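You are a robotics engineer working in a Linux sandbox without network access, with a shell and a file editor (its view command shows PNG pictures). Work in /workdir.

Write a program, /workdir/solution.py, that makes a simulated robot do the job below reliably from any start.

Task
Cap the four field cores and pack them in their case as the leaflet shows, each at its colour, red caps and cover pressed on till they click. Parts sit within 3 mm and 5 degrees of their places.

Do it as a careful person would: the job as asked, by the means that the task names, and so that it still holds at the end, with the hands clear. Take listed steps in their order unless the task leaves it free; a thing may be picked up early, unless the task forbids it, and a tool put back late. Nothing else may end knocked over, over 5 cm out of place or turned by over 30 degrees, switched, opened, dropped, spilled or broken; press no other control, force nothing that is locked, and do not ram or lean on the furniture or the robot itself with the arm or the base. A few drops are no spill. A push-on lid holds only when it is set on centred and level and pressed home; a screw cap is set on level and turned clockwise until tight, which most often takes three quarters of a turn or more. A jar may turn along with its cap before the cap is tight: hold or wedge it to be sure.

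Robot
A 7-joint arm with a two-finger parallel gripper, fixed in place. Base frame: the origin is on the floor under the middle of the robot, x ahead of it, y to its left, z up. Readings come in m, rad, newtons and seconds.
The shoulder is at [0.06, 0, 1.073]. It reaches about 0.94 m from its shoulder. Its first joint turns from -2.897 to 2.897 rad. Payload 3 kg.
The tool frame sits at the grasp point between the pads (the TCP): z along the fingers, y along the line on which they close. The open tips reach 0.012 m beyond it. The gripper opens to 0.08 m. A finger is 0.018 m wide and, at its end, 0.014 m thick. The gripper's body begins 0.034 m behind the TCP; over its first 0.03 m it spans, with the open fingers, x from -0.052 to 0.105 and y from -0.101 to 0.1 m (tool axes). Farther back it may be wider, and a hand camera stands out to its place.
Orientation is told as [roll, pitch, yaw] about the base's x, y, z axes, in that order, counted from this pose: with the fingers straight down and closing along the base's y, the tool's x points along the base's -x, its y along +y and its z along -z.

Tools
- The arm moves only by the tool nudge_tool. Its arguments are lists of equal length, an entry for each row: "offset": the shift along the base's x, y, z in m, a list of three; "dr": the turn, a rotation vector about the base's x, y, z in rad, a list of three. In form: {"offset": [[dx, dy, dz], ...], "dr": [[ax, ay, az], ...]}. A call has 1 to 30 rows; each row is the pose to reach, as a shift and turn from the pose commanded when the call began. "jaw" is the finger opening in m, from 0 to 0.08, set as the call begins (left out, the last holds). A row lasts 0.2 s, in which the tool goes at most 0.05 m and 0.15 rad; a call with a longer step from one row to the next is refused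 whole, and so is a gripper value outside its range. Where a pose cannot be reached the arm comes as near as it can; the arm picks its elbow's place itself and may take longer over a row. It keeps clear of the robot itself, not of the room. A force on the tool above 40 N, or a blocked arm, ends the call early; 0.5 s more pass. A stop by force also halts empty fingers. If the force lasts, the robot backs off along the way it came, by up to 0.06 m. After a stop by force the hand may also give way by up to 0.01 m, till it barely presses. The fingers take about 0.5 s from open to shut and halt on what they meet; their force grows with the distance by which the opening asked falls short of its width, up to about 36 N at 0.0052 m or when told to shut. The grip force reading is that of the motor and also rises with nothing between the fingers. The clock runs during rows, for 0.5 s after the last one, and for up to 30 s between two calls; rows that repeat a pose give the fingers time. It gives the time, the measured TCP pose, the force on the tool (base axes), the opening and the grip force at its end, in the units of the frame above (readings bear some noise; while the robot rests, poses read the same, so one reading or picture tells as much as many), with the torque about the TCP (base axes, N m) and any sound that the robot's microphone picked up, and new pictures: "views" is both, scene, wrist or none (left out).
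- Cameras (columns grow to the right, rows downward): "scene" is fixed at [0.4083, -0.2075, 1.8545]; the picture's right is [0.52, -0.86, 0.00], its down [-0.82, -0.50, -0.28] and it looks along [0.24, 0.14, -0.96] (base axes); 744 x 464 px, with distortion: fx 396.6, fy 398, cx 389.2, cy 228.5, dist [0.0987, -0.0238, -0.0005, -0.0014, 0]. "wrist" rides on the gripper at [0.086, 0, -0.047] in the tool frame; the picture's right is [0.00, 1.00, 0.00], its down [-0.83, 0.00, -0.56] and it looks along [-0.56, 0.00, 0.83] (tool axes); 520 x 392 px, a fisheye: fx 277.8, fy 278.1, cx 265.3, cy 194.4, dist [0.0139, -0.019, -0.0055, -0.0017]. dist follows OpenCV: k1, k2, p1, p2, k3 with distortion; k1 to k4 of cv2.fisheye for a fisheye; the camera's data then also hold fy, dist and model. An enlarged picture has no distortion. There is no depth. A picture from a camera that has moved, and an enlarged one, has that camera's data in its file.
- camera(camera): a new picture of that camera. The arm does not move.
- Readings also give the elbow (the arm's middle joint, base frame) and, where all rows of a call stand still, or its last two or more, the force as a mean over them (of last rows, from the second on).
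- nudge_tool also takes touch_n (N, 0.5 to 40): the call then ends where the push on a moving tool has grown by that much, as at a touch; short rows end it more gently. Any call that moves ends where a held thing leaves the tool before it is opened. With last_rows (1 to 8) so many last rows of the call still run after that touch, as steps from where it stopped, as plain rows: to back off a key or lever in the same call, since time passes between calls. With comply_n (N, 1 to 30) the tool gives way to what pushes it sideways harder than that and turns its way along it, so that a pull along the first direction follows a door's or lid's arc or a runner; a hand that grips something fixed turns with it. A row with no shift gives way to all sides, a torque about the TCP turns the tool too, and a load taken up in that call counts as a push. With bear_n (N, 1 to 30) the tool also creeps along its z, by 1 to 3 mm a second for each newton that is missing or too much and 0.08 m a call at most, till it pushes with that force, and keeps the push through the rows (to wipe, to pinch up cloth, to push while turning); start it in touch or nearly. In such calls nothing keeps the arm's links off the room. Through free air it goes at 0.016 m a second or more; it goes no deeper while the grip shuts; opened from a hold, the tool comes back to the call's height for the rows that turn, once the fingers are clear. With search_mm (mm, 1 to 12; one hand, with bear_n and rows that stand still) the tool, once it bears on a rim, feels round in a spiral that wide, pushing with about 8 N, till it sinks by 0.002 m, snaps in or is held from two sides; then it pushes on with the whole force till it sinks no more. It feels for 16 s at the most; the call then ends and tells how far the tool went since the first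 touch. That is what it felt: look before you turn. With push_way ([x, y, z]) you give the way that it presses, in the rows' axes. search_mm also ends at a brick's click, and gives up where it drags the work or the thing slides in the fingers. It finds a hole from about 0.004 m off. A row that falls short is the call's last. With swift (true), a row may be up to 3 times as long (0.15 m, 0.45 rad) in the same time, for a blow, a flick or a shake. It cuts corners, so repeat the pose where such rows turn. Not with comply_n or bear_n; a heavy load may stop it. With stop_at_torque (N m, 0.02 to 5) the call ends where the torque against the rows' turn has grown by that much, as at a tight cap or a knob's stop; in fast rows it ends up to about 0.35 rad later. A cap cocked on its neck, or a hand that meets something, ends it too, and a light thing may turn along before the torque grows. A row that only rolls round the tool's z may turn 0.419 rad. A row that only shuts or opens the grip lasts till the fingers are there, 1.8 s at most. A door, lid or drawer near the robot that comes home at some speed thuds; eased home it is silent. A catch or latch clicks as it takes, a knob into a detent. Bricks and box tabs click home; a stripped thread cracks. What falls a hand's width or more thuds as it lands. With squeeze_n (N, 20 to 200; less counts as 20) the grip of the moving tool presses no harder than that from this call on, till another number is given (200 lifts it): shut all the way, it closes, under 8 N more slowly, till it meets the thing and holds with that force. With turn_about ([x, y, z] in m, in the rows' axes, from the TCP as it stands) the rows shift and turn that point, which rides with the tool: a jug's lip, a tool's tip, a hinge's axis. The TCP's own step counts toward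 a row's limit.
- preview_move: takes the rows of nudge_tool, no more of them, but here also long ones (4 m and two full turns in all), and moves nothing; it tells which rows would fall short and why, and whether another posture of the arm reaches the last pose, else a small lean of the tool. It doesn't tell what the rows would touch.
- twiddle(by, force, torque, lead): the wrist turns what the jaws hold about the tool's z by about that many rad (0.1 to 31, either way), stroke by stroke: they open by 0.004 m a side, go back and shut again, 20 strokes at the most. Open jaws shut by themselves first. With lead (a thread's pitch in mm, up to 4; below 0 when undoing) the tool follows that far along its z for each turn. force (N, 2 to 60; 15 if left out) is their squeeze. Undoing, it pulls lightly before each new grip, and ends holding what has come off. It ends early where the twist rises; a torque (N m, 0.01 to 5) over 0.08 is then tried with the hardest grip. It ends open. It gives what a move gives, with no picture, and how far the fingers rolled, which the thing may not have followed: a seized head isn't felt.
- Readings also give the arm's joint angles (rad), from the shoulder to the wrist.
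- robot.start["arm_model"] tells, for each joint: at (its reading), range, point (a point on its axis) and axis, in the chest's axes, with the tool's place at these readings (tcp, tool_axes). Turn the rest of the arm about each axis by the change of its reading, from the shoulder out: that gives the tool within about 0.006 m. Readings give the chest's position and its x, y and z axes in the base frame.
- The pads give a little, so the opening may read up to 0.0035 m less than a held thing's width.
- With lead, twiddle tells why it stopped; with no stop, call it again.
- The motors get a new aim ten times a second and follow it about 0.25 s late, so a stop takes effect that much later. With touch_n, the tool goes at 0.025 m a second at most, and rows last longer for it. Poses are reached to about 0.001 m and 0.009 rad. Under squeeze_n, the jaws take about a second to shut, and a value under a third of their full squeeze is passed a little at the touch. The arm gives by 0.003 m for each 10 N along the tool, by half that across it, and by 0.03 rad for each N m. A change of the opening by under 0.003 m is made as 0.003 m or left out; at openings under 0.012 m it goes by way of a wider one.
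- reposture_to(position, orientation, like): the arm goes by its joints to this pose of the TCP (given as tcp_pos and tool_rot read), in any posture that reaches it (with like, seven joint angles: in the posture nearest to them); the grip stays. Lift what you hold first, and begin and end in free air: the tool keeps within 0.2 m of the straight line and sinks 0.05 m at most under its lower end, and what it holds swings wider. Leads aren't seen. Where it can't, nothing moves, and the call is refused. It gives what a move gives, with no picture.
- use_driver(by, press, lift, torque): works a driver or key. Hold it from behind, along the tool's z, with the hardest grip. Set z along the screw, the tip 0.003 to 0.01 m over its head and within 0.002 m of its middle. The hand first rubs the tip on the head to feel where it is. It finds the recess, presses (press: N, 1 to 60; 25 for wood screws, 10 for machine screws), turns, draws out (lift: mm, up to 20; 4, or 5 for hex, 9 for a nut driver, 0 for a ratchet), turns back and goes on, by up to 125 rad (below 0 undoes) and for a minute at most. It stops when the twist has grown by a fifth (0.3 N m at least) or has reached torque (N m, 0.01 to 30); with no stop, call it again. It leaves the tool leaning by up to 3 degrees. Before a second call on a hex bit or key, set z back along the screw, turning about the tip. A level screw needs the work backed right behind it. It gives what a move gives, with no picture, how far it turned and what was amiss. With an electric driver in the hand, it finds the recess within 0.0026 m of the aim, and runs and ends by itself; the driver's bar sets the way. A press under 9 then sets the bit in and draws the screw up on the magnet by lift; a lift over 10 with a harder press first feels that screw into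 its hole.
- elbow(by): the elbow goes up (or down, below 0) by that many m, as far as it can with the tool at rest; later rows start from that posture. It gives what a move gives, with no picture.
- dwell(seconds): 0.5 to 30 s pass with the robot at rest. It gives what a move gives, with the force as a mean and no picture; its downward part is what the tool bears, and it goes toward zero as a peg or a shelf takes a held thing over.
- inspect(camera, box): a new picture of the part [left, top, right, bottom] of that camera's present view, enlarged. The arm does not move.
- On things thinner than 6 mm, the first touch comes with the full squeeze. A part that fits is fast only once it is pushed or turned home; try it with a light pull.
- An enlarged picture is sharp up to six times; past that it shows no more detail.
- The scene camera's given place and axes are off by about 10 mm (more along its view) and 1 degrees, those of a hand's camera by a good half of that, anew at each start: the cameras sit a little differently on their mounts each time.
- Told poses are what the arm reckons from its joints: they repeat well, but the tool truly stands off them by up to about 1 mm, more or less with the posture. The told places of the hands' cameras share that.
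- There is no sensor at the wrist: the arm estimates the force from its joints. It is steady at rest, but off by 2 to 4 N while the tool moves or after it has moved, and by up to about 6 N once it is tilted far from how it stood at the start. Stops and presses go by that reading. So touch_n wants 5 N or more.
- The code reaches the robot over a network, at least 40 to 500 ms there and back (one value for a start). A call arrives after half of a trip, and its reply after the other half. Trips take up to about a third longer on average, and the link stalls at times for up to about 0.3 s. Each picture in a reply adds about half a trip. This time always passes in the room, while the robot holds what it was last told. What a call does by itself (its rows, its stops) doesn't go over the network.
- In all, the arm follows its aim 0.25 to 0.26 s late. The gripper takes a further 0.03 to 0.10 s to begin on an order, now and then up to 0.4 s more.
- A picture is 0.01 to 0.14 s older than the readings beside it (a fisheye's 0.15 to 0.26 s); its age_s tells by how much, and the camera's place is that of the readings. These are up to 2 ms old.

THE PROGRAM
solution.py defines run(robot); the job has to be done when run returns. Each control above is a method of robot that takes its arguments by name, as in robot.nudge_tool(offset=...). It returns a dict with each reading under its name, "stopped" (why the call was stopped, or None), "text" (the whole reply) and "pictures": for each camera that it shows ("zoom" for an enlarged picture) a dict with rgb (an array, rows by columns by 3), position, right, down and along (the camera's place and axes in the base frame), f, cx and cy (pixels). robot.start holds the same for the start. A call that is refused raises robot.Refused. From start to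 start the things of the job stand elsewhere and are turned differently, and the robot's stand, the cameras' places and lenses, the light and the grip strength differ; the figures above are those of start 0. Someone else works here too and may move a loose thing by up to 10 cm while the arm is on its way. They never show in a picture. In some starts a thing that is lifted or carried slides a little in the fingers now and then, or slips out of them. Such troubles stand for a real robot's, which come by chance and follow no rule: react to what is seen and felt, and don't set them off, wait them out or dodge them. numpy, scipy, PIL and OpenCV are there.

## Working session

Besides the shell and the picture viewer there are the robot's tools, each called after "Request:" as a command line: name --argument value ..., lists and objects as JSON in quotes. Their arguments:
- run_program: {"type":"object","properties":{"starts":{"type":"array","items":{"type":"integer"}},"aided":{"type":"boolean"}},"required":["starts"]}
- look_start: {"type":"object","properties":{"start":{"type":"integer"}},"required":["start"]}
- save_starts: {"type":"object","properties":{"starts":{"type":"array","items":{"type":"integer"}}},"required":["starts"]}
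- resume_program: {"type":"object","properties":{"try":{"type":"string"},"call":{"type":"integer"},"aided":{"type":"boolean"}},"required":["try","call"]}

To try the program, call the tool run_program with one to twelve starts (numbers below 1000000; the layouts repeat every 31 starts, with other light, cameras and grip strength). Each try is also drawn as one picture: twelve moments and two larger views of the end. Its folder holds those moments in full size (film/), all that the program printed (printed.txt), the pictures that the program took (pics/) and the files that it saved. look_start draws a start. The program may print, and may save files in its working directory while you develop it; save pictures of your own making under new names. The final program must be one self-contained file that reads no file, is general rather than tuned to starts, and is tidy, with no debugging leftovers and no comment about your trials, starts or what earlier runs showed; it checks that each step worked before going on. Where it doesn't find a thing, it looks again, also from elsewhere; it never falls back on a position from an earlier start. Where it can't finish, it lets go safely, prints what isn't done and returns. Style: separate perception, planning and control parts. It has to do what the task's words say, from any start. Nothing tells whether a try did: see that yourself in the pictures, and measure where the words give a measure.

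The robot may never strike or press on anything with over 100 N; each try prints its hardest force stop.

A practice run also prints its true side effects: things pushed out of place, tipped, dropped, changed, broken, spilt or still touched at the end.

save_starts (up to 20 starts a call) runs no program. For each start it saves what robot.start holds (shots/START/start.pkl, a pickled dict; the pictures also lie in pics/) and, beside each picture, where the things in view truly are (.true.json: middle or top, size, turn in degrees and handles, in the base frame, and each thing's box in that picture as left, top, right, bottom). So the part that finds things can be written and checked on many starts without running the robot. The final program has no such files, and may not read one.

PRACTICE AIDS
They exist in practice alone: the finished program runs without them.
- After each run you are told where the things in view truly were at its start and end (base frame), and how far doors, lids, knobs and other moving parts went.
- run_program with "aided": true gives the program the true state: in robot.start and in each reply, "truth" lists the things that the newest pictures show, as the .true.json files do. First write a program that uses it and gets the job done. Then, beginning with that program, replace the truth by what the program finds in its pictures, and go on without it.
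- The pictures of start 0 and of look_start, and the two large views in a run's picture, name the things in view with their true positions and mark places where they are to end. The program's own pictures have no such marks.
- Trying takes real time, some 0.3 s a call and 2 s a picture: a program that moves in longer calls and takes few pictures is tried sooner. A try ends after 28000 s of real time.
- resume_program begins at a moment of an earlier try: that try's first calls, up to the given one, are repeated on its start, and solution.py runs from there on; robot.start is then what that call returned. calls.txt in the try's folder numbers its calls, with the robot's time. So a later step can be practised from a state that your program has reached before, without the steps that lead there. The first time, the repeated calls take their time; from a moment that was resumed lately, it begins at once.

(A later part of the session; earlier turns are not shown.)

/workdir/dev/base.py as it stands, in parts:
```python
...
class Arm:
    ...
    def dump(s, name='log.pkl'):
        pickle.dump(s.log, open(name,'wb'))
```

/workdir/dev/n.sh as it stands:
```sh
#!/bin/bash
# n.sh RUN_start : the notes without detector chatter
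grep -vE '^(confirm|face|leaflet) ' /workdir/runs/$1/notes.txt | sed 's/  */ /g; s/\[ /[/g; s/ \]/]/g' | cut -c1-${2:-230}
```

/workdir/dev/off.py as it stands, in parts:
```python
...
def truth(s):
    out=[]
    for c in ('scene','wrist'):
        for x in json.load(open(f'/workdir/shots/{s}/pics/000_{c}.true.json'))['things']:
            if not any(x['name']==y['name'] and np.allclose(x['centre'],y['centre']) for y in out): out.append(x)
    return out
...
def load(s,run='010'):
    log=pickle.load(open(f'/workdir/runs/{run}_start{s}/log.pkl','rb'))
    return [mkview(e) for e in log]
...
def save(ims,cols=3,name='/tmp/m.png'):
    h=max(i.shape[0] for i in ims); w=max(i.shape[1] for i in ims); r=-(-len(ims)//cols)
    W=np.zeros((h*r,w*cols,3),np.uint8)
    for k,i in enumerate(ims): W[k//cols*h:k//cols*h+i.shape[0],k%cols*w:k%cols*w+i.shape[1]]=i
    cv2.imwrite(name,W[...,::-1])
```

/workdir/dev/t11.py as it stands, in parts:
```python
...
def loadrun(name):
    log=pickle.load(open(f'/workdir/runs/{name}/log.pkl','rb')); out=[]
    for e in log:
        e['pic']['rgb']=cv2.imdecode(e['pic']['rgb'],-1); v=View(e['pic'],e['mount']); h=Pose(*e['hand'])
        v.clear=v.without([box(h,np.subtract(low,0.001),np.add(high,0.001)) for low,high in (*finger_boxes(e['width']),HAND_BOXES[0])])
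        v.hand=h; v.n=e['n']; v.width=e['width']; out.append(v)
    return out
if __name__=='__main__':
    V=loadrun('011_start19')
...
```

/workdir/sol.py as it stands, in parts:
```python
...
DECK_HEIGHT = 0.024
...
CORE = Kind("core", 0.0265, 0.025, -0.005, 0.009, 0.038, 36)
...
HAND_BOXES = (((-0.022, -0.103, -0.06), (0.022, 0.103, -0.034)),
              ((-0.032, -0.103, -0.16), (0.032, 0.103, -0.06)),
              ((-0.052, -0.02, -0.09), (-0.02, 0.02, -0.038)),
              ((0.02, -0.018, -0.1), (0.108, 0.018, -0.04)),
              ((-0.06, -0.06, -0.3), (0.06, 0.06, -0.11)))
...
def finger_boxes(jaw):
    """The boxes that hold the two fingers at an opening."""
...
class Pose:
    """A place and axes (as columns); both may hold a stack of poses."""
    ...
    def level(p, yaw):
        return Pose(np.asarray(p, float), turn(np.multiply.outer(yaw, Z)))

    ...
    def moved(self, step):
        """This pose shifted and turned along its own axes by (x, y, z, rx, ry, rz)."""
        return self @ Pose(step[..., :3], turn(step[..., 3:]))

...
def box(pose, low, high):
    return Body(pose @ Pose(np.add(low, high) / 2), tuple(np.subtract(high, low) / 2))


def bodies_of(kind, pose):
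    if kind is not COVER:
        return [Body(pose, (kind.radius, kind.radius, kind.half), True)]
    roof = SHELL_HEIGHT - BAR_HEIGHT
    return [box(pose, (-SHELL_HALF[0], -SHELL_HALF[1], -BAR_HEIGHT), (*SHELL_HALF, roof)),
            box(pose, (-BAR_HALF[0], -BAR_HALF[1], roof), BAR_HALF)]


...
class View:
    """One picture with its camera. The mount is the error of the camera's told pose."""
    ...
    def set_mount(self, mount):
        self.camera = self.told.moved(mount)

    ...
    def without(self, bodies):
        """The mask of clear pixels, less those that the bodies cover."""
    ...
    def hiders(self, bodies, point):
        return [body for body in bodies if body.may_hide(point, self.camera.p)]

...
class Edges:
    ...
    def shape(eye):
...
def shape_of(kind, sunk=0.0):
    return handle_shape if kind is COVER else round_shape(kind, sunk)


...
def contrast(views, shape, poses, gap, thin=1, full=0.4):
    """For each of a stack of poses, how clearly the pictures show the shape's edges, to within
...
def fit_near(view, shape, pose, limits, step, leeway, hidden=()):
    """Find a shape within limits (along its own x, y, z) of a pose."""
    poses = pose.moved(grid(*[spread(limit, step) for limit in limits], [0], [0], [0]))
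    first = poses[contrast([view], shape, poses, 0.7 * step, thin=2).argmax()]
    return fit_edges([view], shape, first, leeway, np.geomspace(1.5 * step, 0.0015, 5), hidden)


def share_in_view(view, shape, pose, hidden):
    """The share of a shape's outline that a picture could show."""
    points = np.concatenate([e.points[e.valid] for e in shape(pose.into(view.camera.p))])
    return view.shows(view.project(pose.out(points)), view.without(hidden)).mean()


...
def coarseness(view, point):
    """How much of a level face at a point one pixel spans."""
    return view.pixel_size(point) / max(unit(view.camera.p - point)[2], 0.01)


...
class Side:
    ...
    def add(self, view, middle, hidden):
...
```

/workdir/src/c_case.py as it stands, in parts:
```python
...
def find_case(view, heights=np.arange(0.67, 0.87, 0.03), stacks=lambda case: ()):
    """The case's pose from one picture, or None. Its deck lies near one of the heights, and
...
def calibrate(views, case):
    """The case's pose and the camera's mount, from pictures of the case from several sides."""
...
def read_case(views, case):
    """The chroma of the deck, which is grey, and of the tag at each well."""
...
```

Request:
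run_program --starts '[19,32,33,39,31,36]'

```text
start 19: the program ran to its end; ended at 488 s after 253 calls; force stops 0; side effects: none; picture: runs/013_start19/film.png
truly, at the start (base frame, m): foot cap middle [0.51, 0.271, 0.748], turned -50.0 degrees; field core middle [0.405, 0.284, 0.765], turned -124.0 degrees; foot cap middle [0.516, 0.393, 0.748], turned 75.0 degrees; field core middle [0.435, -0.146, 0.765], turned -55.0 degrees; foot cap middle [0.61, 0.292, 0.748], turned -160.0 degrees; field core middle [0.446, -0.241, 0.765], turned -149.0 degrees; foot cap middle [0.719, 0.414, 0.748], turned 153.0 degrees; field core middle [0.436, 0.17, 0.765], turned -107.0 degrees; top cap middle [0.547, -0.189, 0.746], turned -4.0 degrees; top cap middle [0.481, -0.337, 0.746], turned 8.0 degrees; top cap middle [0.682, -0.225, 0.746], turned -5.0 degrees; top cap middle [0.666, -0.377, 0.746], turned 142.0 degrees; case cover middle [0.689, 0.049, 0.786], turned -90.0 degrees; core case middle [0.549, 0.03, 0.752], turned -90.0 degrees
truly, at the end (base frame, m): foot cap middle [0.555, -0.085, 0.764], turned -170.0 degrees; field core middle [0.554, 0.263, 0.765], turned -109.0 degrees; foot cap middle [0.555, -0.008, 0.764], turned 75.0 degrees; field core middle [0.555, 0.069, 0.784], turned -90.0 degrees; foot cap middle [0.555, 0.068, 0.764], turned -152.0 degrees; field core middle [0.555, -0.007, 0.784], turned -91.0 degrees; foot cap middle [0.555, 0.143, 0.764], turned 146.0 degrees; field core middle [0.555, -0.084, 0.784], turned -90.0 degrees; top cap middle [0.547, -0.189, 0.746], turned -4.0 degrees; top cap middle [0.481, -0.337, 0.746], turned 8.0 degrees; top cap middle [0.682, -0.225, 0.746], turned -5.0 degrees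; top cap middle [0.666, -0.377, 0.746], turned 142.0 degrees; case cover middle [0.689, 0.049, 0.786], turned -90.0 degrees; core case middle [0.549, 0.03, 0.752], turned -90.0 degrees; leaflet middle [0.869, 0.038, 0.873], turned -84.0 degrees
Trying again: a foot cap sits badly in the fingers.
Trying again: the fingers met something over a core.
Trying again: a core is not where it was.
Trying again: a core is not where it was.
Trying again: the case is not where it was.
Trying again: the case is not where it was.
Trying again: the case is not where it was.
Trying again: the case is not where it was.
Trying again: the case is not where it was.
Trying again: the case is not where it was.
Trying again: the case is not where it was.
Trying again: the case is not where it was.
Stopped: a core could not be put in its place. Not done: core 1, red cap 4, red cap 3, red cap 2, red cap 1, cover.

start 32: the program ran to its end; ended at 475 s after 232 calls; force stops 0; side effects: none; picture: runs/013_start32/film.png
truly, at the start (base frame, m): foot cap middle [0.212, 0.437, 0.748], turned -151.0 degrees; field core middle [0.093, 0.512, 0.765], turned -28.0 degrees; foot cap middle [0.158, 0.588, 0.748], turned 38.0 degrees; field core middle [0.408, 0.179, 0.765], turned -111.0 degrees; foot cap middle [0.327, 0.582, 0.748], turned -128.0 degrees; field core middle [0.509, 0.098, 0.765], turned -172.0 degrees; foot cap middle [0.276, 0.702, 0.748], turned 104.0 degrees; field core middle [0.255, 0.341, 0.765], turned -95.0 degrees; top cap middle [0.577, 0.167, 0.746], turned 53.0 degrees; top cap middle [0.791, 0.081, 0.746], turned -77.0 degrees; top cap middle [0.647, 0.218, 0.746], turned 41.0 degrees; top cap middle [0.65, 0.098, 0.746], turned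 121.0 degrees; case cover middle [0.55, 0.423, 0.786], turned -43.0 degrees; core case middle [0.438, 0.339, 0.752], turned -45.0 degrees; leaflet middle [0.703, 0.51, 0.873], turned -45.0 degrees
truly, at the end (base frame, m): foot cap middle [0.522, 0.262, 0.764], turned -173.0 degrees; field core middle [0.271, 0.498, 0.765], turned -46.0 degrees; foot cap middle [0.416, 0.369, 0.764], turned 87.0 degrees; field core middle [0.416, 0.369, 0.784], turned -46.0 degrees; foot cap middle [0.469, 0.316, 0.764], turned -90.0 degrees; field core middle [0.469, 0.315, 0.784], turned -43.0 degrees; foot cap middle [0.362, 0.423, 0.764], turned 111.0 degrees; field core middle [0.522, 0.262, 0.784], turned -44.0 degrees; top cap middle [0.577, 0.167, 0.746], turned 53.0 degrees; top cap middle [0.791, 0.081, 0.746], turned -77.0 degrees; top cap middle [0.647, 0.218, 0.746], turned 41.0 degrees; top cap middle [0.65, 0.098, 0.746], turned 121.0 degrees; case cover middle [0.55, 0.423, 0.786], turned -43.0 degrees; core case middle [0.438, 0.339, 0.752], turned -45.0 degrees
Trying again: a foot cap is not where it was.
Trying again: a foot cap is not where it was.
Trying again: a foot cap sits badly in the fingers.
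Trying again: the case is not where it was.
Trying again: the case is not where it was.
Trying again: the case is not where it was.
Trying again: the case is not where it was.
Trying again: the case is not where it was.
Trying again: the case is not where it was.
Trying again: the case is not where it was.
Trying again: the case is not where it was.
Stopped: a core could not be put in its place. Not done: core 1, red cap 4, red cap 3, red cap 2, red cap 1, cover.

start 33: the program ran to its end; ended at 575 s after 256 calls; force stops 0; side effects: none; picture: runs/013_start33/film.png
truly, at the start (base frame, m): foot cap middle [0.305, 0.44, 0.748], turned 2.0 degrees; field core middle [0.189, 0.431, 0.765], turned -144.0 degrees; foot cap middle [0.262, 0.673, 0.748], turned -168.0 degrees; field core middle [0.466, 0.124, 0.765], turned -175.0 degrees; foot cap middle [0.443, 0.538, 0.748], turned 131.0 degrees; field core middle [0.597, 0.032, 0.765], turned 172.0 degrees; foot cap middle [0.36, 0.609, 0.748], turned -27.0 degrees; field core middle [0.269, 0.331, 0.765], turned -20.0 degrees; top cap middle [0.691, 0.09, 0.746], turned 115.0 degrees; top cap middle [0.74, -0.03, 0.746], turned -64.0 degrees; top cap middle [0.756, 0.203, 0.746], turned 15.0 degrees; top cap middle [0.843, 0.148, 0.746], turned 153.0 degrees; case cover middle [0.608, 0.368, 0.786], turned -45.0 degrees; core case middle [0.508, 0.268, 0.752], turned -45.0 degrees
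truly, at the end (base frame, m): foot cap middle [0.593, 0.191, 0.764], turned -82.0 degrees; field core middle [0.357, 0.442, 0.765], turned -64.0 degrees; foot cap middle [0.432, 0.352, 0.764], turned -168.0 degrees; field core middle [0.486, 0.298, 0.784], turned -43.0 degrees; foot cap middle [0.541, 0.245, 0.764], turned -85.0 degrees; field core middle [0.541, 0.246, 0.784], turned -45.0 degrees; foot cap middle [0.486, 0.298, 0.764], turned -19.0 degrees; field core middle [0.593, 0.191, 0.784], turned -46.0 degrees; top cap middle [0.691, 0.09, 0.746], turned 115.0 degrees; top cap middle [0.74, -0.03, 0.746], turned -64.0 degrees; top cap middle [0.756, 0.203, 0.746], turned 15.0 degrees; top cap middle [0.843, 0.148, 0.746], turned 153.0 degrees; case cover middle [0.608, 0.368, 0.786], turned -45.0 degrees; core case middle [0.508, 0.268, 0.752], turned -45.0 degrees; leaflet middle [0.691, 0.515, 0.873], turned -46.0 degrees
Trying again: a core is not where it was.
Trying again: a core does not go home.
Trying again: the case is not where it was.
Trying again: the case is not where it was.
Trying again: the case is not where it was.
Trying again: the case is not where it was.
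Trying again: the case is not where it was.
Trying again: the case is not where it was.
Trying again: the case is not where it was.
Trying again: the case is not where it was.
Stopped: a core could not be put in its place. Not done: core 1, red cap 4, red cap 3, red cap 2, red cap 1, cover.

start 39: the program ran to its end; ended at 1174 s after 467 calls; force stops 0; side effects: none; picture: runs/013_start39/film.png
truly, at the start (base frame, m): foot cap middle [0.259, 0.474, 0.748], turned -52.0 degrees; field core middle [0.071, 0.557, 0.765], turned 20.0 degrees; foot cap middle [0.178, 0.582, 0.748], turned 169.0 degrees; field core middle [0.466, 0.155, 0.765], turned 123.0 degrees; foot cap middle [0.373, 0.668, 0.748], turned 49.0 degrees; field core middle [0.598, 0.007, 0.765], turned -94.0 degrees; foot cap middle [0.316, 0.733, 0.748], turned 129.0 degrees; field core middle [0.214, 0.38, 0.765], turned 27.0 degrees; top cap middle [0.589, 0.169, 0.746], turned 69.0 degrees; top cap middle [0.669, 0.105, 0.746], turned 46.0 degrees; top cap middle [0.726, 0.281, 0.746], turned 46.0 degrees; top cap middle [0.78, 0.201, 0.746], turned 131.0 degrees; case cover middle [0.501, 0.477, 0.786], turned -47.0 degrees; core case middle [0.438, 0.339, 0.752], turned -45.0 degrees; leaflet middle [0.743, 0.533, 0.873], turned -36.0 degrees
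truly, at the end (base frame, m): foot cap middle [0.523, 0.262, 0.764], turned -29.0 degrees; field core middle [0.071, 0.557, 0.765], turned 20.0 degrees; foot cap middle [0.47, 0.316, 0.764], turned 161.0 degrees; field core middle [0.466, 0.155, 0.765], turned 123.0 degrees; foot cap middle [0.416, 0.37, 0.764], turned -139.0 degrees; field core middle [0.598, 0.007, 0.765], turned -94.0 degrees; foot cap middle [0.362, 0.423, 0.764], turned 129.0 degrees; field core middle [0.214, 0.38, 0.765], turned 27.0 degrees; top cap middle [0.589, 0.169, 0.746], turned 69.0 degrees; top cap middle [0.669, 0.105, 0.746], turned 46.0 degrees; top cap middle [0.726, 0.281, 0.746], turned 46.0 degrees; top cap middle [0.78, 0.201, 0.746], turned 131.0 degrees; case cover middle [0.501, 0.477, 0.786], turned -47.0 degrees
Trying again: no fitting core is to be seen.
Trying again: no fitting core is to be seen.
Trying again: no fitting core is to be seen.
Trying again: no fitting core is to be seen.
Trying again: no fitting core is to be seen.
Trying again: no fitting core is to be seen.
Trying again: no fitting core is to be seen.
Trying again: no fitting core is to be seen.
Stopped: a core could not be put in its place. Not done: core 4, core 3, core 2, core 1, red cap 4, red cap 3, red cap 2, red cap 1, cover.

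start 31: the program ran to its end; ended at 554 s after 249 calls; force stops 0; side effects: none; picture: runs/013_start31/film.png
truly, at the start (base frame, m): foot cap middle [0.636, 0.27, 0.748], turned 54.0 degrees; field core middle [0.493, 0.338, 0.765], turned 28.0 degrees; foot cap middle [0.591, 0.377, 0.748], turned 29.0 degrees; field core middle [0.535, -0.21, 0.765], turned -133.0 degrees; foot cap middle [0.791, 0.239, 0.748], turned -110.0 degrees; field core middle [0.498, -0.364, 0.765], turned -119.0 degrees; foot cap middle [0.876, 0.332, 0.748], turned -29.0 degrees; field core middle [0.536, 0.227, 0.765], turned 66.0 degrees; top cap middle [0.633, -0.245, 0.746], turned 30.0 degrees; top cap middle [0.647, -0.424, 0.746], turned -52.0 degrees; top cap middle [0.813, -0.242, 0.746], turned -81.0 degrees; top cap middle [0.79, -0.386, 0.746], turned 70.0 degrees; case cover middle [0.779, 0.001, 0.786], turned -91.0 degrees
truly, at the end (base frame, m): foot cap middle [0.655, -0.058, 0.764], turned 61.0 degrees; field core middle [0.656, 0.213, 0.765], turned -109.0 degrees; foot cap middle [0.655, -0.133, 0.764], turned -54.0 degrees; field core middle [0.655, 0.019, 0.784], turned -90.0 degrees; foot cap middle [0.655, 0.019, 0.764], turned 47.0 degrees; field core middle [0.655, -0.058, 0.784], turned -91.0 degrees; foot cap middle [0.655, 0.094, 0.764], turned -146.0 degrees; field core middle [0.655, -0.133, 0.784], turned -90.0 degrees; top cap middle [0.633, -0.245, 0.746], turned 30.0 degrees; top cap middle [0.647, -0.424, 0.746], turned -52.0 degrees; top cap middle [0.813, -0.242, 0.746], turned -81.0 degrees; top cap middle [0.79, -0.386, 0.746], turned 70.0 degrees; case cover middle [0.779, 0.001, 0.786], turned -91.0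 degrees; core case middle [0.649, -0.02, 0.752], turned -90.0 degrees; leaflet middle [1.008, 0.004, 0.873], turned -89.0 degrees
Trying again: the fingers missed a foot cap.
Trying again: a foot cap is not where it was.
Trying again: the case is not where it was.
Trying again: the case is not where it was.
Trying again: the case is not where it was.
Trying again: the case is not where it was.
Trying again: the case is not where it was.
Trying again: the case is not where it was.
Trying again: the case is not where it was.
Trying again: the case is not where it was.
Stopped: a core could not be put in its place. Not done: core 1, red cap 4, red cap 3, red cap 2, red cap 1, cover.

start 36: the program ran to its end; ended at 842 s after 354 calls; force stops 0; side effects: none; picture: runs/013_start36/film.png
truly, at the start (base frame, m): foot cap middle [0.203, 0.577, 0.748], turned -65.0 degrees; field core middle [0.033, 0.65, 0.765], turned -26.0 degrees; foot cap middle [0.173, 0.676, 0.748], turned -41.0 degrees; field core middle [0.423, 0.246, 0.765], turned -103.0 degrees; foot cap middle [0.325, 0.781, 0.748], turned 36.0 degrees; field core middle [0.515, 0.156, 0.765], turned -140.0 degrees; foot cap middle [0.078, 0.762, 0.748], turned 149.0 degrees; field core middle [0.172, 0.487, 0.765], turned 46.0 degrees; top cap middle [0.541, 0.269, 0.746], turned 66.0 degrees; top cap middle [0.63, 0.17, 0.746], turned 32.0 degrees; top cap middle [0.63, 0.433, 0.746], turned 36.0 degrees; top cap middle [0.738, 0.332, 0.746], turned 65.0 degrees; case cover middle [0.455, 0.605, 0.786], turned -40.0 degrees; core case middle [0.402, 0.445, 0.752], turned -45.0 degrees
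truly, at the end (base frame, m): foot cap middle [0.487, 0.369, 0.764], turned -42.0 degrees; field core middle [0.237, 0.603, 0.765], turned -60.0 degrees; foot cap middle [0.434, 0.422, 0.764], turned -48.0 degrees; field core middle [0.38, 0.476, 0.784], turned -47.0 degrees; foot cap middle [0.327, 0.529, 0.764], turned -98.0 degrees; field core middle [0.433, 0.422, 0.784], turned -45.0 degrees; foot cap middle [0.38, 0.476, 0.764], turned 165.0 degrees; field core middle [0.487, 0.369, 0.784], turned -47.0 degrees; top cap middle [0.541, 0.269, 0.746], turned 66.0 degrees; top cap middle [0.63, 0.17, 0.746], turned 32.0 degrees; top cap middle [0.63, 0.433, 0.746], turned 36.0 degrees; top cap middle [0.738, 0.332, 0.746], turned 65.0 degrees; case cover middle [0.47, 0.576, 0.786], turned -40.0 degrees; core case middle [0.402, 0.445, 0.752], turned -45.0 degrees
Trying again: no fitting core is to be seen.
Trying again: no fitting core is to be seen.
Trying again: no fitting core is to be seen.
Trying again: no fitting core is to be seen.
Trying again: no fitting core is to be seen.
Trying again: a core is not where it was.
Trying again: the case is not where it was.
Trying again: the case is not where it was.
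Stopped: a core could not be put in its place. Not done: core 1, red cap 4, red cap 3, red cap 2, red cap 1, cover.
```

```bash
cd /workdir; for s in 19 32 33 31 36; do echo == $s; dev/n.sh 013_start$s 150 | grep -E '^(held|case|touch|seated|SETBACK|wide)' | awk '/^case/{c++} {print}' | head -64 | sed 's/foot cap/F/; s/0\.0*\([0-9]\)/&/g' > /tmp/o$s.txt; done; cat /tmp/o19.txt
```

```text
== 19
== 32
== 33
== 31
== 36
wide [-0.0137 0.0005 -0.0019] 0.3634 0.7222 72
held F [0. 0.0003 0.0004] 0.0016 0.7031 64
case [0.0001 -0.0004 0.0007] 0.0016 0.8927 233
touch [-0.0005 0.0003 0.0026 -0.0016 0.0023 -0.0015] [0.1 -0.5 0.3]
case [0.0001 0.0002 0.0007] -0.0012 0.9375 320
seated F [0.0018 0.0008 0.0006] 0.0186 0.7386 88
wide [-0.0133 0.0002 -0.0019] 0.3782 0.6892 74
held F [0.0022 0.0003 0.0001] 0.0032 0.6364 66
case [-0.0004 -0.0004 0.0004] 0.0004 0.8742 159
touch [-0.0001 0.0002 0.0025 -0.0017 0.0027 -0.004] [-1.8 -0.7 -0.4]
case [-0.0001 0.0005 0.0003] -0.0004 0.9275 262
seated F [-0.0002 -0.002 0.0009] 0.0208 0.7614 88
wide [-0.0138 0.0006 -0.0017] 0.3726 0.7361 72
held F [0.0016 0.0004 0.0002] 0.0011 0.6308 65
case [0.0001 -0.0005 0.0003] -0.0004 0.9639 83
touch [0.0004 0.0002 0.0022 -0.0005 -0.0009 0.003] [0.4 0.1 0.2]
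case [0.0003 0.0003 0.0006] -0.0002 0.8636 220
seated F [0.0005 -0.002 0.0009] 0.0207 0.7727 88
wide [-0.0133 0.0001 -0.0013] 0.3597 0.75 72
held F [-0.0133 0.0001 -0.0013] 0.3597 0.75 72
SETBACK a F sits badly in the fingers
wide [-0.0149 0.0005 -0.0006] 0.3546 0.6986 73
held F [0.0005 0. 0.0007] 0.0008 0.5758 66
case [0.0002 -0.0003 0.0002] 0.0003 0.9878 82
touch [0.0002 -0.0001 0.0024 0.0018 -0.0002 0.0007] [0.4 0.5 0.4]
case [-0.0004 0.0003 0.0004] -0. 0.8881 134
seated F [-0.0001 -0.0017 0.0007] 0.0228 0.7159 88
held core [0.0008 0. 0.0001] 0.0077 0.9167 120
case [0.0001 0.0012 -0.0002] -0.0001 0.957 93
touch [0.0004 -0.0003 -0.0001 0.0012 -0.0038 0.0012] [0.5 1.5 0.1]
case [-0.0001 0. 0.0003] 0.0001 0.9573 117
seated core [0.0005 -0.0016 0.0008] 0.0214 0.9878 164
held core [0.0007 0.0004 -0.0003] 0.0059 0.9316 117
case [0.0002 -0.0005 -0.0001] 0.0001 0.9279 111
touch [0.0007 -0.0001 -0.0006 0.0038 0.0001 -0.0006] [-0.4 0.1 0.6]
case [-0.0001 0.0003 0.] -0.0001 0.75 188
seated core [-0.0011 -0.0002 0.0001] 0.0088 0.8476 164
SETBACK the fingers met something over a core
SETBACK a core is not where it was
SETBACK a core is not where it was
held core [0.0019 0.0002 -0.] 0.0022 0.9333 120
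case [0.0001 -0.0002 0.0001] -0.0005 0.7615 130
touch [0.0002 -0.0004 -0. -0.0017 -0.0037 -0.0009] [-0.2 -0.9 1.2]
case [0. -0. 0.0002] 0.0006 0.8378 222
seated core [-0.0009 -0.0009 0.0002] 0.0134 0.8841 164
held core [0.0006 -0. 0.0004] 0.008 0.8333 120
case [-0.0007 -0.0004 0.0001] 0.0004 0.8654 52
SETBACK the case is not where it was
held core [-0.0006 -0. 0.0003] 0.0057 0.8908 119
case [-0.0003 -0. 0.0002] -0.0009 0.8269 52
SETBACK the case is not where it was
held core [0.0002 0.0003 -0.0005] 0.007 0.8305 118
case [-0.001 -0.0001 -0.0001] -0.0009 0.8846 52
SETBACK the case is not where it was
held core [-0.0001 -0. 0.0003] 0.0009 0.8487 119
case [-0.0004 -0.0001 0.0003] -0.0012 0.8846 52
SETBACK the case is not where it was
held core [-0.0002 -0.0003 -0.0003] 0.0041 0.8632 117
case [-0.0003 0.0002 0.0002] -0.0009 0.8462 52
SETBACK the case is not where it was
held core [0.0001 -0.0002 0.0001] 0.0011 0.8803 117
case [-0.0008 0. 0.0001] -0.0006 0.8654 52
SETBACK the case is not where it was
held core [0.0002 0.0002 0.0001] 0.0004 0.8889 117
```

```bash
cd /workdir; cat > dev/runlog.py <<'EOF'
from off import *
import sol,re
def loadrun(name,want=None):
    log=pickle.load(open(f'/workdir/runs/{name}/log.pkl','rb')); out={}
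    for i,e in enumerate(log):
        if want is not None and i not in want: continue
        e['pic']['rgb']=cv2.imdecode(e['pic']['rgb'],-1); v=View(e['pic'],e['mount']); h=Pose(*e['hand'])
        v.clear=v.without([box(h,np.subtract(low,0.001),np.add(high,0.001)) for low,high in (*finger_boxes(e['width']),HAND_BOXES[0])])
        v.hand=h; v.n=e['n']; v.width=e['width']; out[i]=v
    return out
def pics_with(name,pat):
    """picture numbers whose following notes match"""
    out=[];cur=None
    for l in open(f'/workdir/runs/{name}/notes.txt'):
        m=re.match(r'#\d+ (camera|inspect) pic (\d+)',l)
        if m: cur=int(m[2])
        elif re.search(pat,l) and cur is not None and cur not in out: out.append(cur)
    return out
def label(img,t):
    img=img.copy(); cv2.putText(img,str(t),(4,16),0,0.55,(255,255,0),2); return img
def show(items,cols=3,size=None):
    ims=[]
    for name,idx in items:
        for i,v in loadrun(name,idx).items():
            im=v.rgb if size is None else cv2.resize(v.rgb,(size,size*v.rgb.shape[0]//v.rgb.shape[1]),interpolation=cv2.INTER_AREA)
            ims.append(label(im,f'{name[-8:]} {i}'))
    save(ims,cols)
if __name__=='__main__':
    a=sys.argv[1:]; show([(n,[int(x) for x in i.split(',')]) for n,i in zip(a[2::2],a[3::2])],int(a[0]),int(a[1]) or None)
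EOF
cd dev; python3 -c "
from runlog import *
items=[]
for s in (19,32,33,39,31,36):
    n=f'013_start{s}'; p=pics_with(n,'^held foot'); items.append((n,[p[0],p[-1]]))
show(items,4,380)
"
```

```text
(no output)
```

View /tmp/m.png

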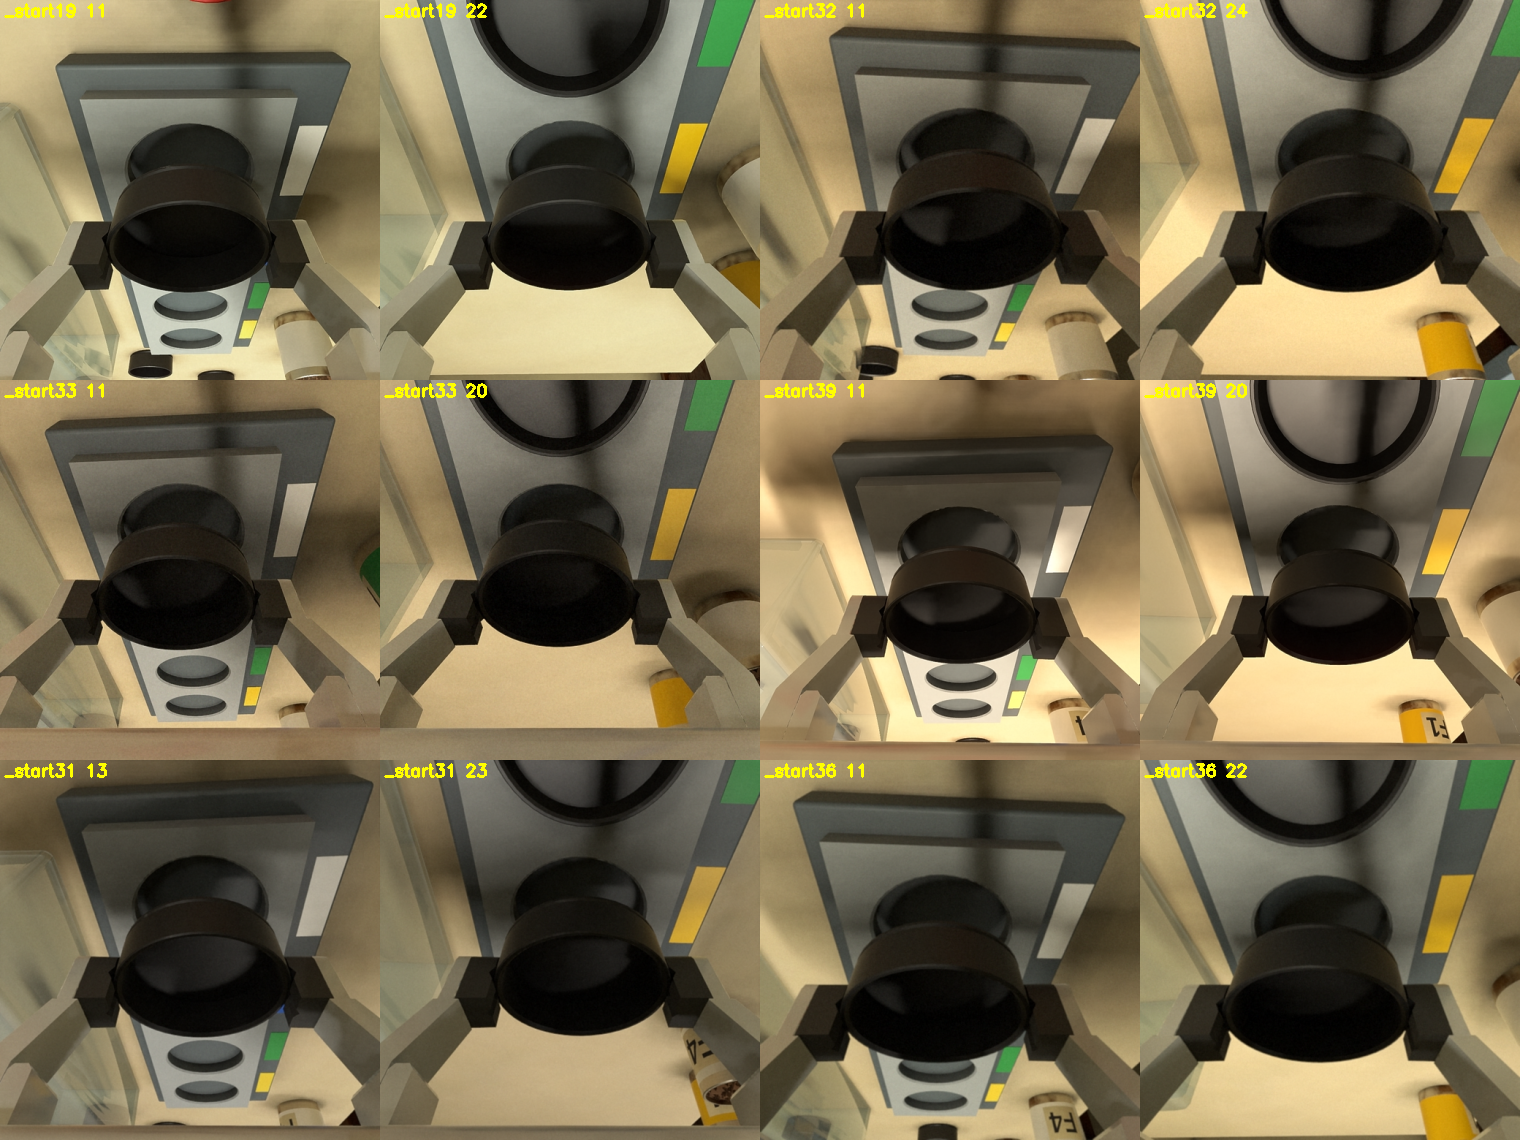

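```bash
cd /workdir; dev/n.sh 013_start19 170 | grep -B12 -A22 'fingers met' | cut -c1-170
```

```text
grasp core [0.4345 -0.1467 0.7782 -0. 0. 0.5934] 0.02 False
grasp core [0.4345 -0.1467 0.7782 0. 0. -0.1047] 0.0124 True
route 0.02 0.8782 2
#151 t276 9 {} -> [0.4345 -0.1466 0.878] [-0.003 0.003 -0.101] w 0.0799 F [1. -1. 1.] 
#152 t277 2 {} -> [0.4345 -0.1468 0.8553] [-0.003 0.004 -0.11] w 0.0799 F [0. 2. 1.] 
#153 camera pic 34 
grasp core [0.4358 -0.155 0.7782 0. 0. -0.0698] 0.0124 True
route 0.02 0.8552 2
#154 t280 2 {} -> [0.4359 -0.155 0.8554] [-0.004 0.003 -0.073] w 0.0799 F [2. -1. 1.] 
#155 t281 3 {'jaw': 0.069} -> [0.4354 -0.1547 0.8099] [0.005 0. -0.073] w 0.069 F [-0. 0. 1.] 
#156 t283 9 {'touch_n': 7} -> [0.4357 -0.1552 0.8024] [0.004 0. -0.075] w 0.069 F [1. -1. 2.] stopped in row 4: the force on the tool changed by as much as was asked; the
#157 t284 5 {'jaw': 0.08} -> [0.4359 -0.1548 0.8619] [0.003 0. -0.066] w 0.0799 F [-0. 0. 0.] 
SETBACK the fingers met something over a core
label [0.4358 -0.155 0.7652] 1 -2.5133 True
grasp core [0.4358 -0.155 0.7782 0. 0. -0.0698] 0.02 False
grasp core [0.4358 -0.155 0.7782 0. 0. -0.0698] 0.0124 True
route 0.02 0.8623 2
#158 t286 2 {} -> [0.4357 -0.155 0.8554] [0.003 0. -0.066] w 0.0799 F [2. 1. 1.] 
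#159 camera pic 35 
SETBACK a core is not where it was
label [0.4419 -0.2199 0.7652] 1 -2.4784 False
best look [0.4063 -0.2478 0.8782 -0. 0. 0.6632] 0.02
route 0.02 0.8782 2
#160 t288 2 {} -> [0.4356 -0.1551 0.8779] [0.003 0. -0.066] w 0.0799 F [1. 0. 1.] 
#161 t291 9 {} -> [0.4065 -0.2474 0.8784] [-0.002 -0.001 0.667] w 0.0799 F [1. 0. 1.] 
#162 camera pic 36 
label [0.4422 -0.2197 0.7652] 1 -2.5307 True
grasp core [0.4422 -0.2197 0.7782 -0. 0. 0.6981] 0.02 False
grasp core [0.4422 -0.2197 0.7782 -0. 0. 1.309] 0.0124 True
route 0.02 0.8782 2
#163 t296 8 {} -> [0.4423 -0.2199 0.8784] [0.002 0.002 1.311] w 0.0799 F [1. 0. 0.] 
#164 t297 2 {} -> [0.4422 -0.22 0.8551] [0.002 0.002 1.311] w 0.0799 F [2. -1. 0.] 
#165 camera pic 37 
SETBACK a core is not where it was
route 0.02 1.1041 2
```

```bash
cd /workdir; grep -E '^label' runs/013_start39/notes.txt | head -12;  grep -E '^label' runs/013_start36/notes.txt | head -50 | uniq -c; cd dev; python3 -c "
from runlog import *
p=pics_with('013_start39','^label'); print(p[:12]); q=pics_with('013_start36','^label'); print(q)
show([('013_start39',p[1:7])],3,520)
"
```

```text
label [0.2135 0.3811 0.7639] None -1.117 False
label [0.0721 0.5573 0.7639] None 0.3491 False
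      1 label [0.1717 0.4884 0.766 ] None 2.234 False
      1 label [0.1717 0.4884 0.766 ] 3 -1.7104 False
      1 label [0.1717 0.4884 0.766 ] 3 -0.733 False
      1 label [0.1717 0.4884 0.766 ] 3 -0.733 True
      1 label [0.5152 0.1583 0.766 ] 2 2.2864 False
      1 label [0.5145 0.1587 0.766 ] 2 2.2689 True
      1 label [0.422  0.2485 0.766 ] 1 2.9496 True
      1 label [0.0327 0.651  0.766 ] None 0.3491 False
      1 label [0.0315 0.6516 0.766 ] 0 2.7227 False
     26 label [0.0312 0.6513 0.766 ] 0 -1.6581 False
      2 label [0.0317 0.6473 0.766 ] 0 -2.0595 True
[21, 22]
[23, 24, 25, 26, 29, 30, 33, 36, 37, 38, 39, 43, 44, 48, 49, 53, 54, 58, 59, 63, 64, 68, 69, 73, 74, 78, 79, 83, 84, 88, 89, 93, 94, 98, 99, 100, 104]
```

View /tmp/m.png

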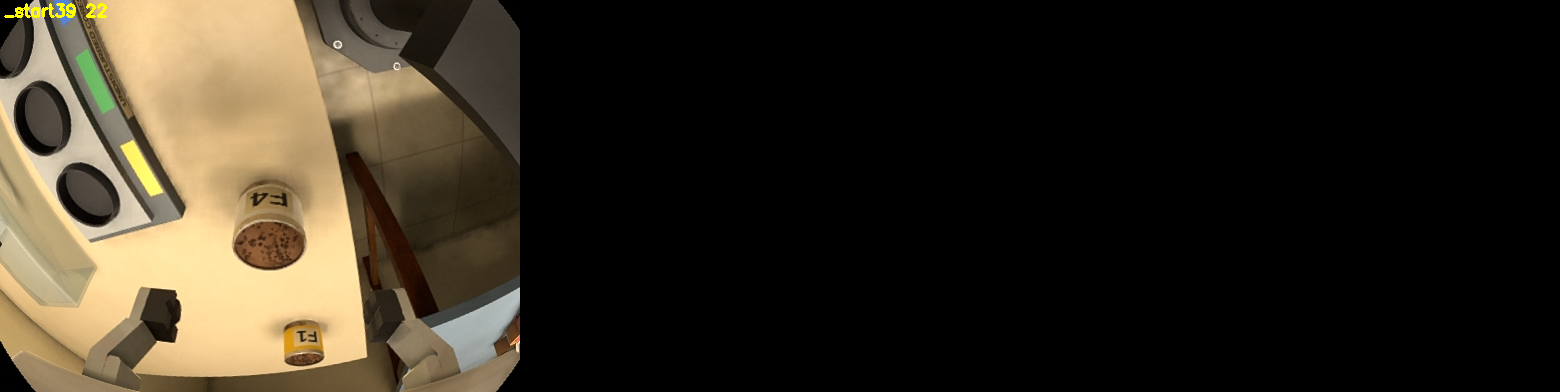

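```bash
cd /workdir/dev; python3 runlog.py 3 520 013_start19 34,35,37 013_start32 10,13,14 013_start36 38,39,104; cd ..; grep -A12 'pic 34$\|pic 34 ' runs/013_start19/notes.txt | grep -E 'core' | head -5;  grep -A14 'pic 35 ' runs/013_start19/notes.txt | grep -E 'core' | head -5; grep -A14 'pic 37 ' runs/013_start19/notes.txt | grep -E 'core' | head -5; dev/n.sh 013_start32 120 | grep -B3 SETBACK | head -12
```

```text
confirm core [ 0.4358 -0.155   0.7652] 0.7744 0.8426
face core [ 0.4358 -0.155   0.7652] 0.422 0.1976
confirm core [ 0.4918 -0.1746  0.7652] 0.3171 0.6389
confirm core [ 0.4441 -0.2815  0.7652] 0.2073 0.3952
confirm core [ 0.3284 -0.0338  0.7652] 0.2439 0.4307
confirm core [ 0.4419 -0.2199  0.7652] 0.8171 0.8604
face core [ 0.4419 -0.2199  0.7652] 0.4141 0.1485
confirm core [ 0.4917 -0.1784  0.7652] 0.1951 0.513
confirm core [ 0.3282 -0.0565  0.7652] 0.2444 0.399
confirm core [ 0.4444 -0.2853  0.7652] 0.2683 0.4992
confirm core [ 0.4412 -0.2189  0.7652] 0.6341 0.8444
confirm core [ 0.6096 -0.2464  0.7652] 0.122 0.3826
confirm core [ 0.5111 -0.221   0.7652] 0.2439 0.5317
confirm core [ 0.2957 -0.2158  0.7652] 0.223 0.3886
confirm core [ 0.4899 -0.1728  0.7652] 0.1951 0.3313
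#38 t90 18 {} -> [0.158 0.5872 0.8414] [0.002 0.003 1.654] w 0.08 F [0. -1. -0.] 
#39 t91 2 {} -> [0.1581 0.587 0.8209] [0. -0.007 1.656] w 0.08 F [1. -2. 2.] 
#40 camera pic 13 
SETBACK a foot cap is not where it was
--
#57 t122 15 {} -> [0.2031 0.6277 0.8408] [0.003 0.005 1.923] w 0.08 F [0. -0. 1.] 
#58 t124 2 {} -> [0.203 0.628 0.8212] [0.003 0.005 1.923] w 0.08 F [0. -3. 1.] 
#59 camera pic 17 
SETBACK a foot cap is not where it was
--
#69 inspect pic 19 
wide [-0.0123 -0.001 -0.0012] 0.3315 0.6986 73
```

View /tmp/m.png

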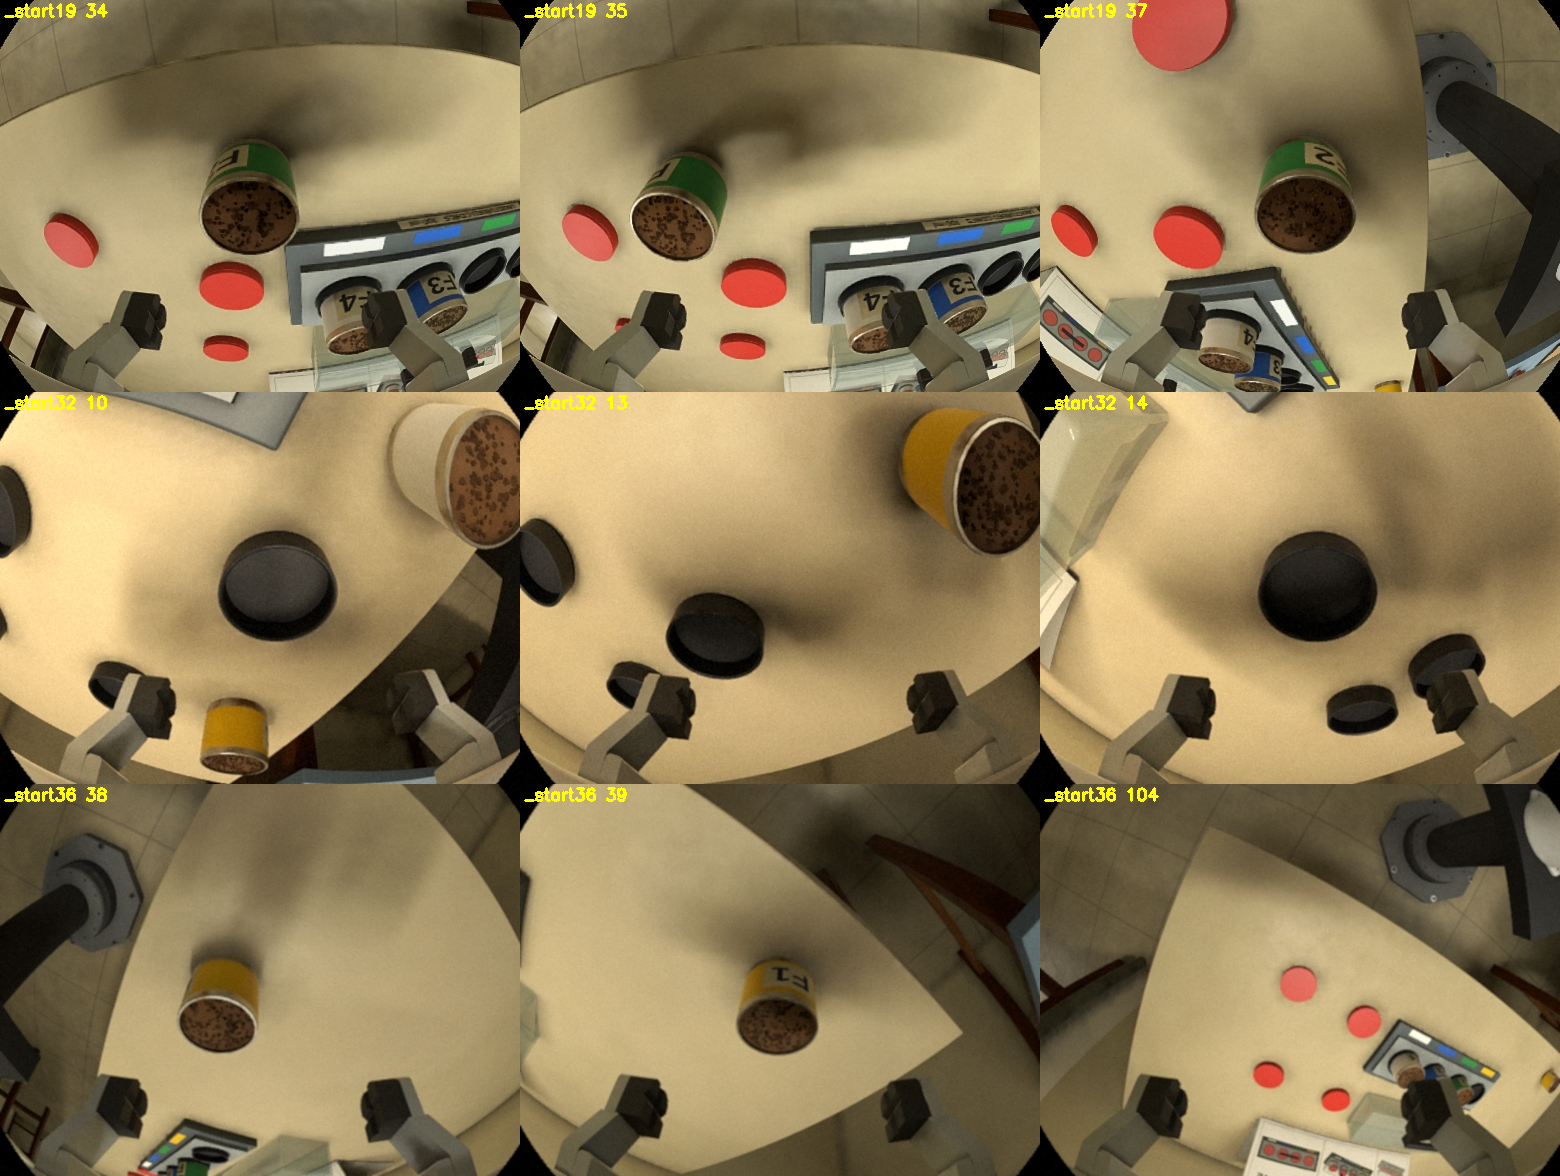

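```bash
cd /workdir/dev; cat > t12.py <<'EOF'
# cache of core sightings: per run, tags + for each true core the (picture, pose) list
from runlog import *
import multiprocessing as mp
def calib(name):
    for l in open(f'/workdir/runs/{name}/notes.txt'):
        if l.startswith('calibrated'):
            x=[float(t) for t in re.findall(r'-?\d+\.\d*(?:e-?\d+)?',l)]
            return Pose.level(x[:3],x[3]),np.array(x[4:10])
def views_of(name):
    if name.startswith('010'):
        V=load(int(name.split('start')[1])); case=None
        for v in V:
            case=find_case(v)
            if case: break
        fit=calibrate(V,case); return dict(enumerate(V)),fit.pose,fit.mount
    case,mount=calib(name); V=loadrun(name)
    for v in V.values(): v.set_mount(mount)
    return {i:v for i,v in V.items() if v.model=='fisheye' and i<60},case,mount
def work(name):
    V,case,mount=views_of(name); s=int(name.split('start')[1])%31
    T=[t for t in truth(s) if t['name']=='field core']
    grey,tags=read_case([V[i] for i in V if i<10],case); table=case.p[2]-DECK_HEIGHT; out=[]
    for t in T:
        p=Pose(np.array([*t['centre'][:2],table+0.025])); seen=[]
        others=[bodies_of(CORE,Pose(np.array([*o['centre'][:2],table+.025])))[0] for o in T if o is not t]
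        for i,v in V.items():
            if coarseness(v,p.p)>0.003 or share_in_view(v,shape_of(CORE),p,())<0.6: continue
            f=fit_near(v,shape_of(CORE),p,(0.004,0.004,0),0.002,(0.01,0.01,0,0,0,0),v.hiders(others,p.p))
            c=contrast([v],shape_of(CORE),f.pose.moved(np.zeros((1,6))),0.002)[0]
            if f.support>0.45 and c>0.55:
                v2=View(dict(rgb=v.rgb,position=v.camera.p,right=v.camera.axes[:,0],down=v.camera.axes[:,1],along=v.camera.axes[:,2],f=v.focal[0],fy=v.focal[1],cx=v.centre[0],cy=v.centre[1],model=v.model,dist=v.dist),np.zeros(6))
                seen.append((i,f.pose.p,f.support,c,dict(rgb=cv2.imencode('.png',v.rgb)[1],position=v.camera.p,right=v.camera.axes[:,0],down=v.camera.axes[:,1],along=v.camera.axes[:,2],f=v.focal[0],fy=v.focal[1],cx=v.centre[0],cy=v.centre[1],model=v.model,dist=v.dist),v.clear,v.hiders(others,p.p)))
        out.append((t,seen))
    pickle.dump((name,grey,tags,out),open(f'/tmp/cores_{name}.pkl','wb')); return name
if __name__=='__main__':
    with mp.Pool(2) as P: print(P.map(work,sys.argv[1:],1))
EOF
python3 -c "
import json;print(json.load(open('/workdir/shots/8/pics/000_scene.true.json'))['things'][1])"
OMP_NUM_THREADS=1 python3 t12.py 013_start{19,32,33,39,31,36} 010_start{0,1,3,6,8,11,18,23,26,30}
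```

```text
{'name': 'field core', 'centre': [0.071, 0.557, 0.765], 'size': [0.053, 0.053, 0.05], 'yaw': 20.0, 'tilt': 0, 'foot_top_z': [0.74, 0.79], 'box': [289, 135, 310, 159]}
['013_start19', '013_start32', '013_start33', '013_start39', '013_start31', '013_start36', '010_start0', '010_start1', '010_start3', '010_start6', '010_start8', '010_start11', '010_start18', '010_start23', '010_start26', '010_start30']
```

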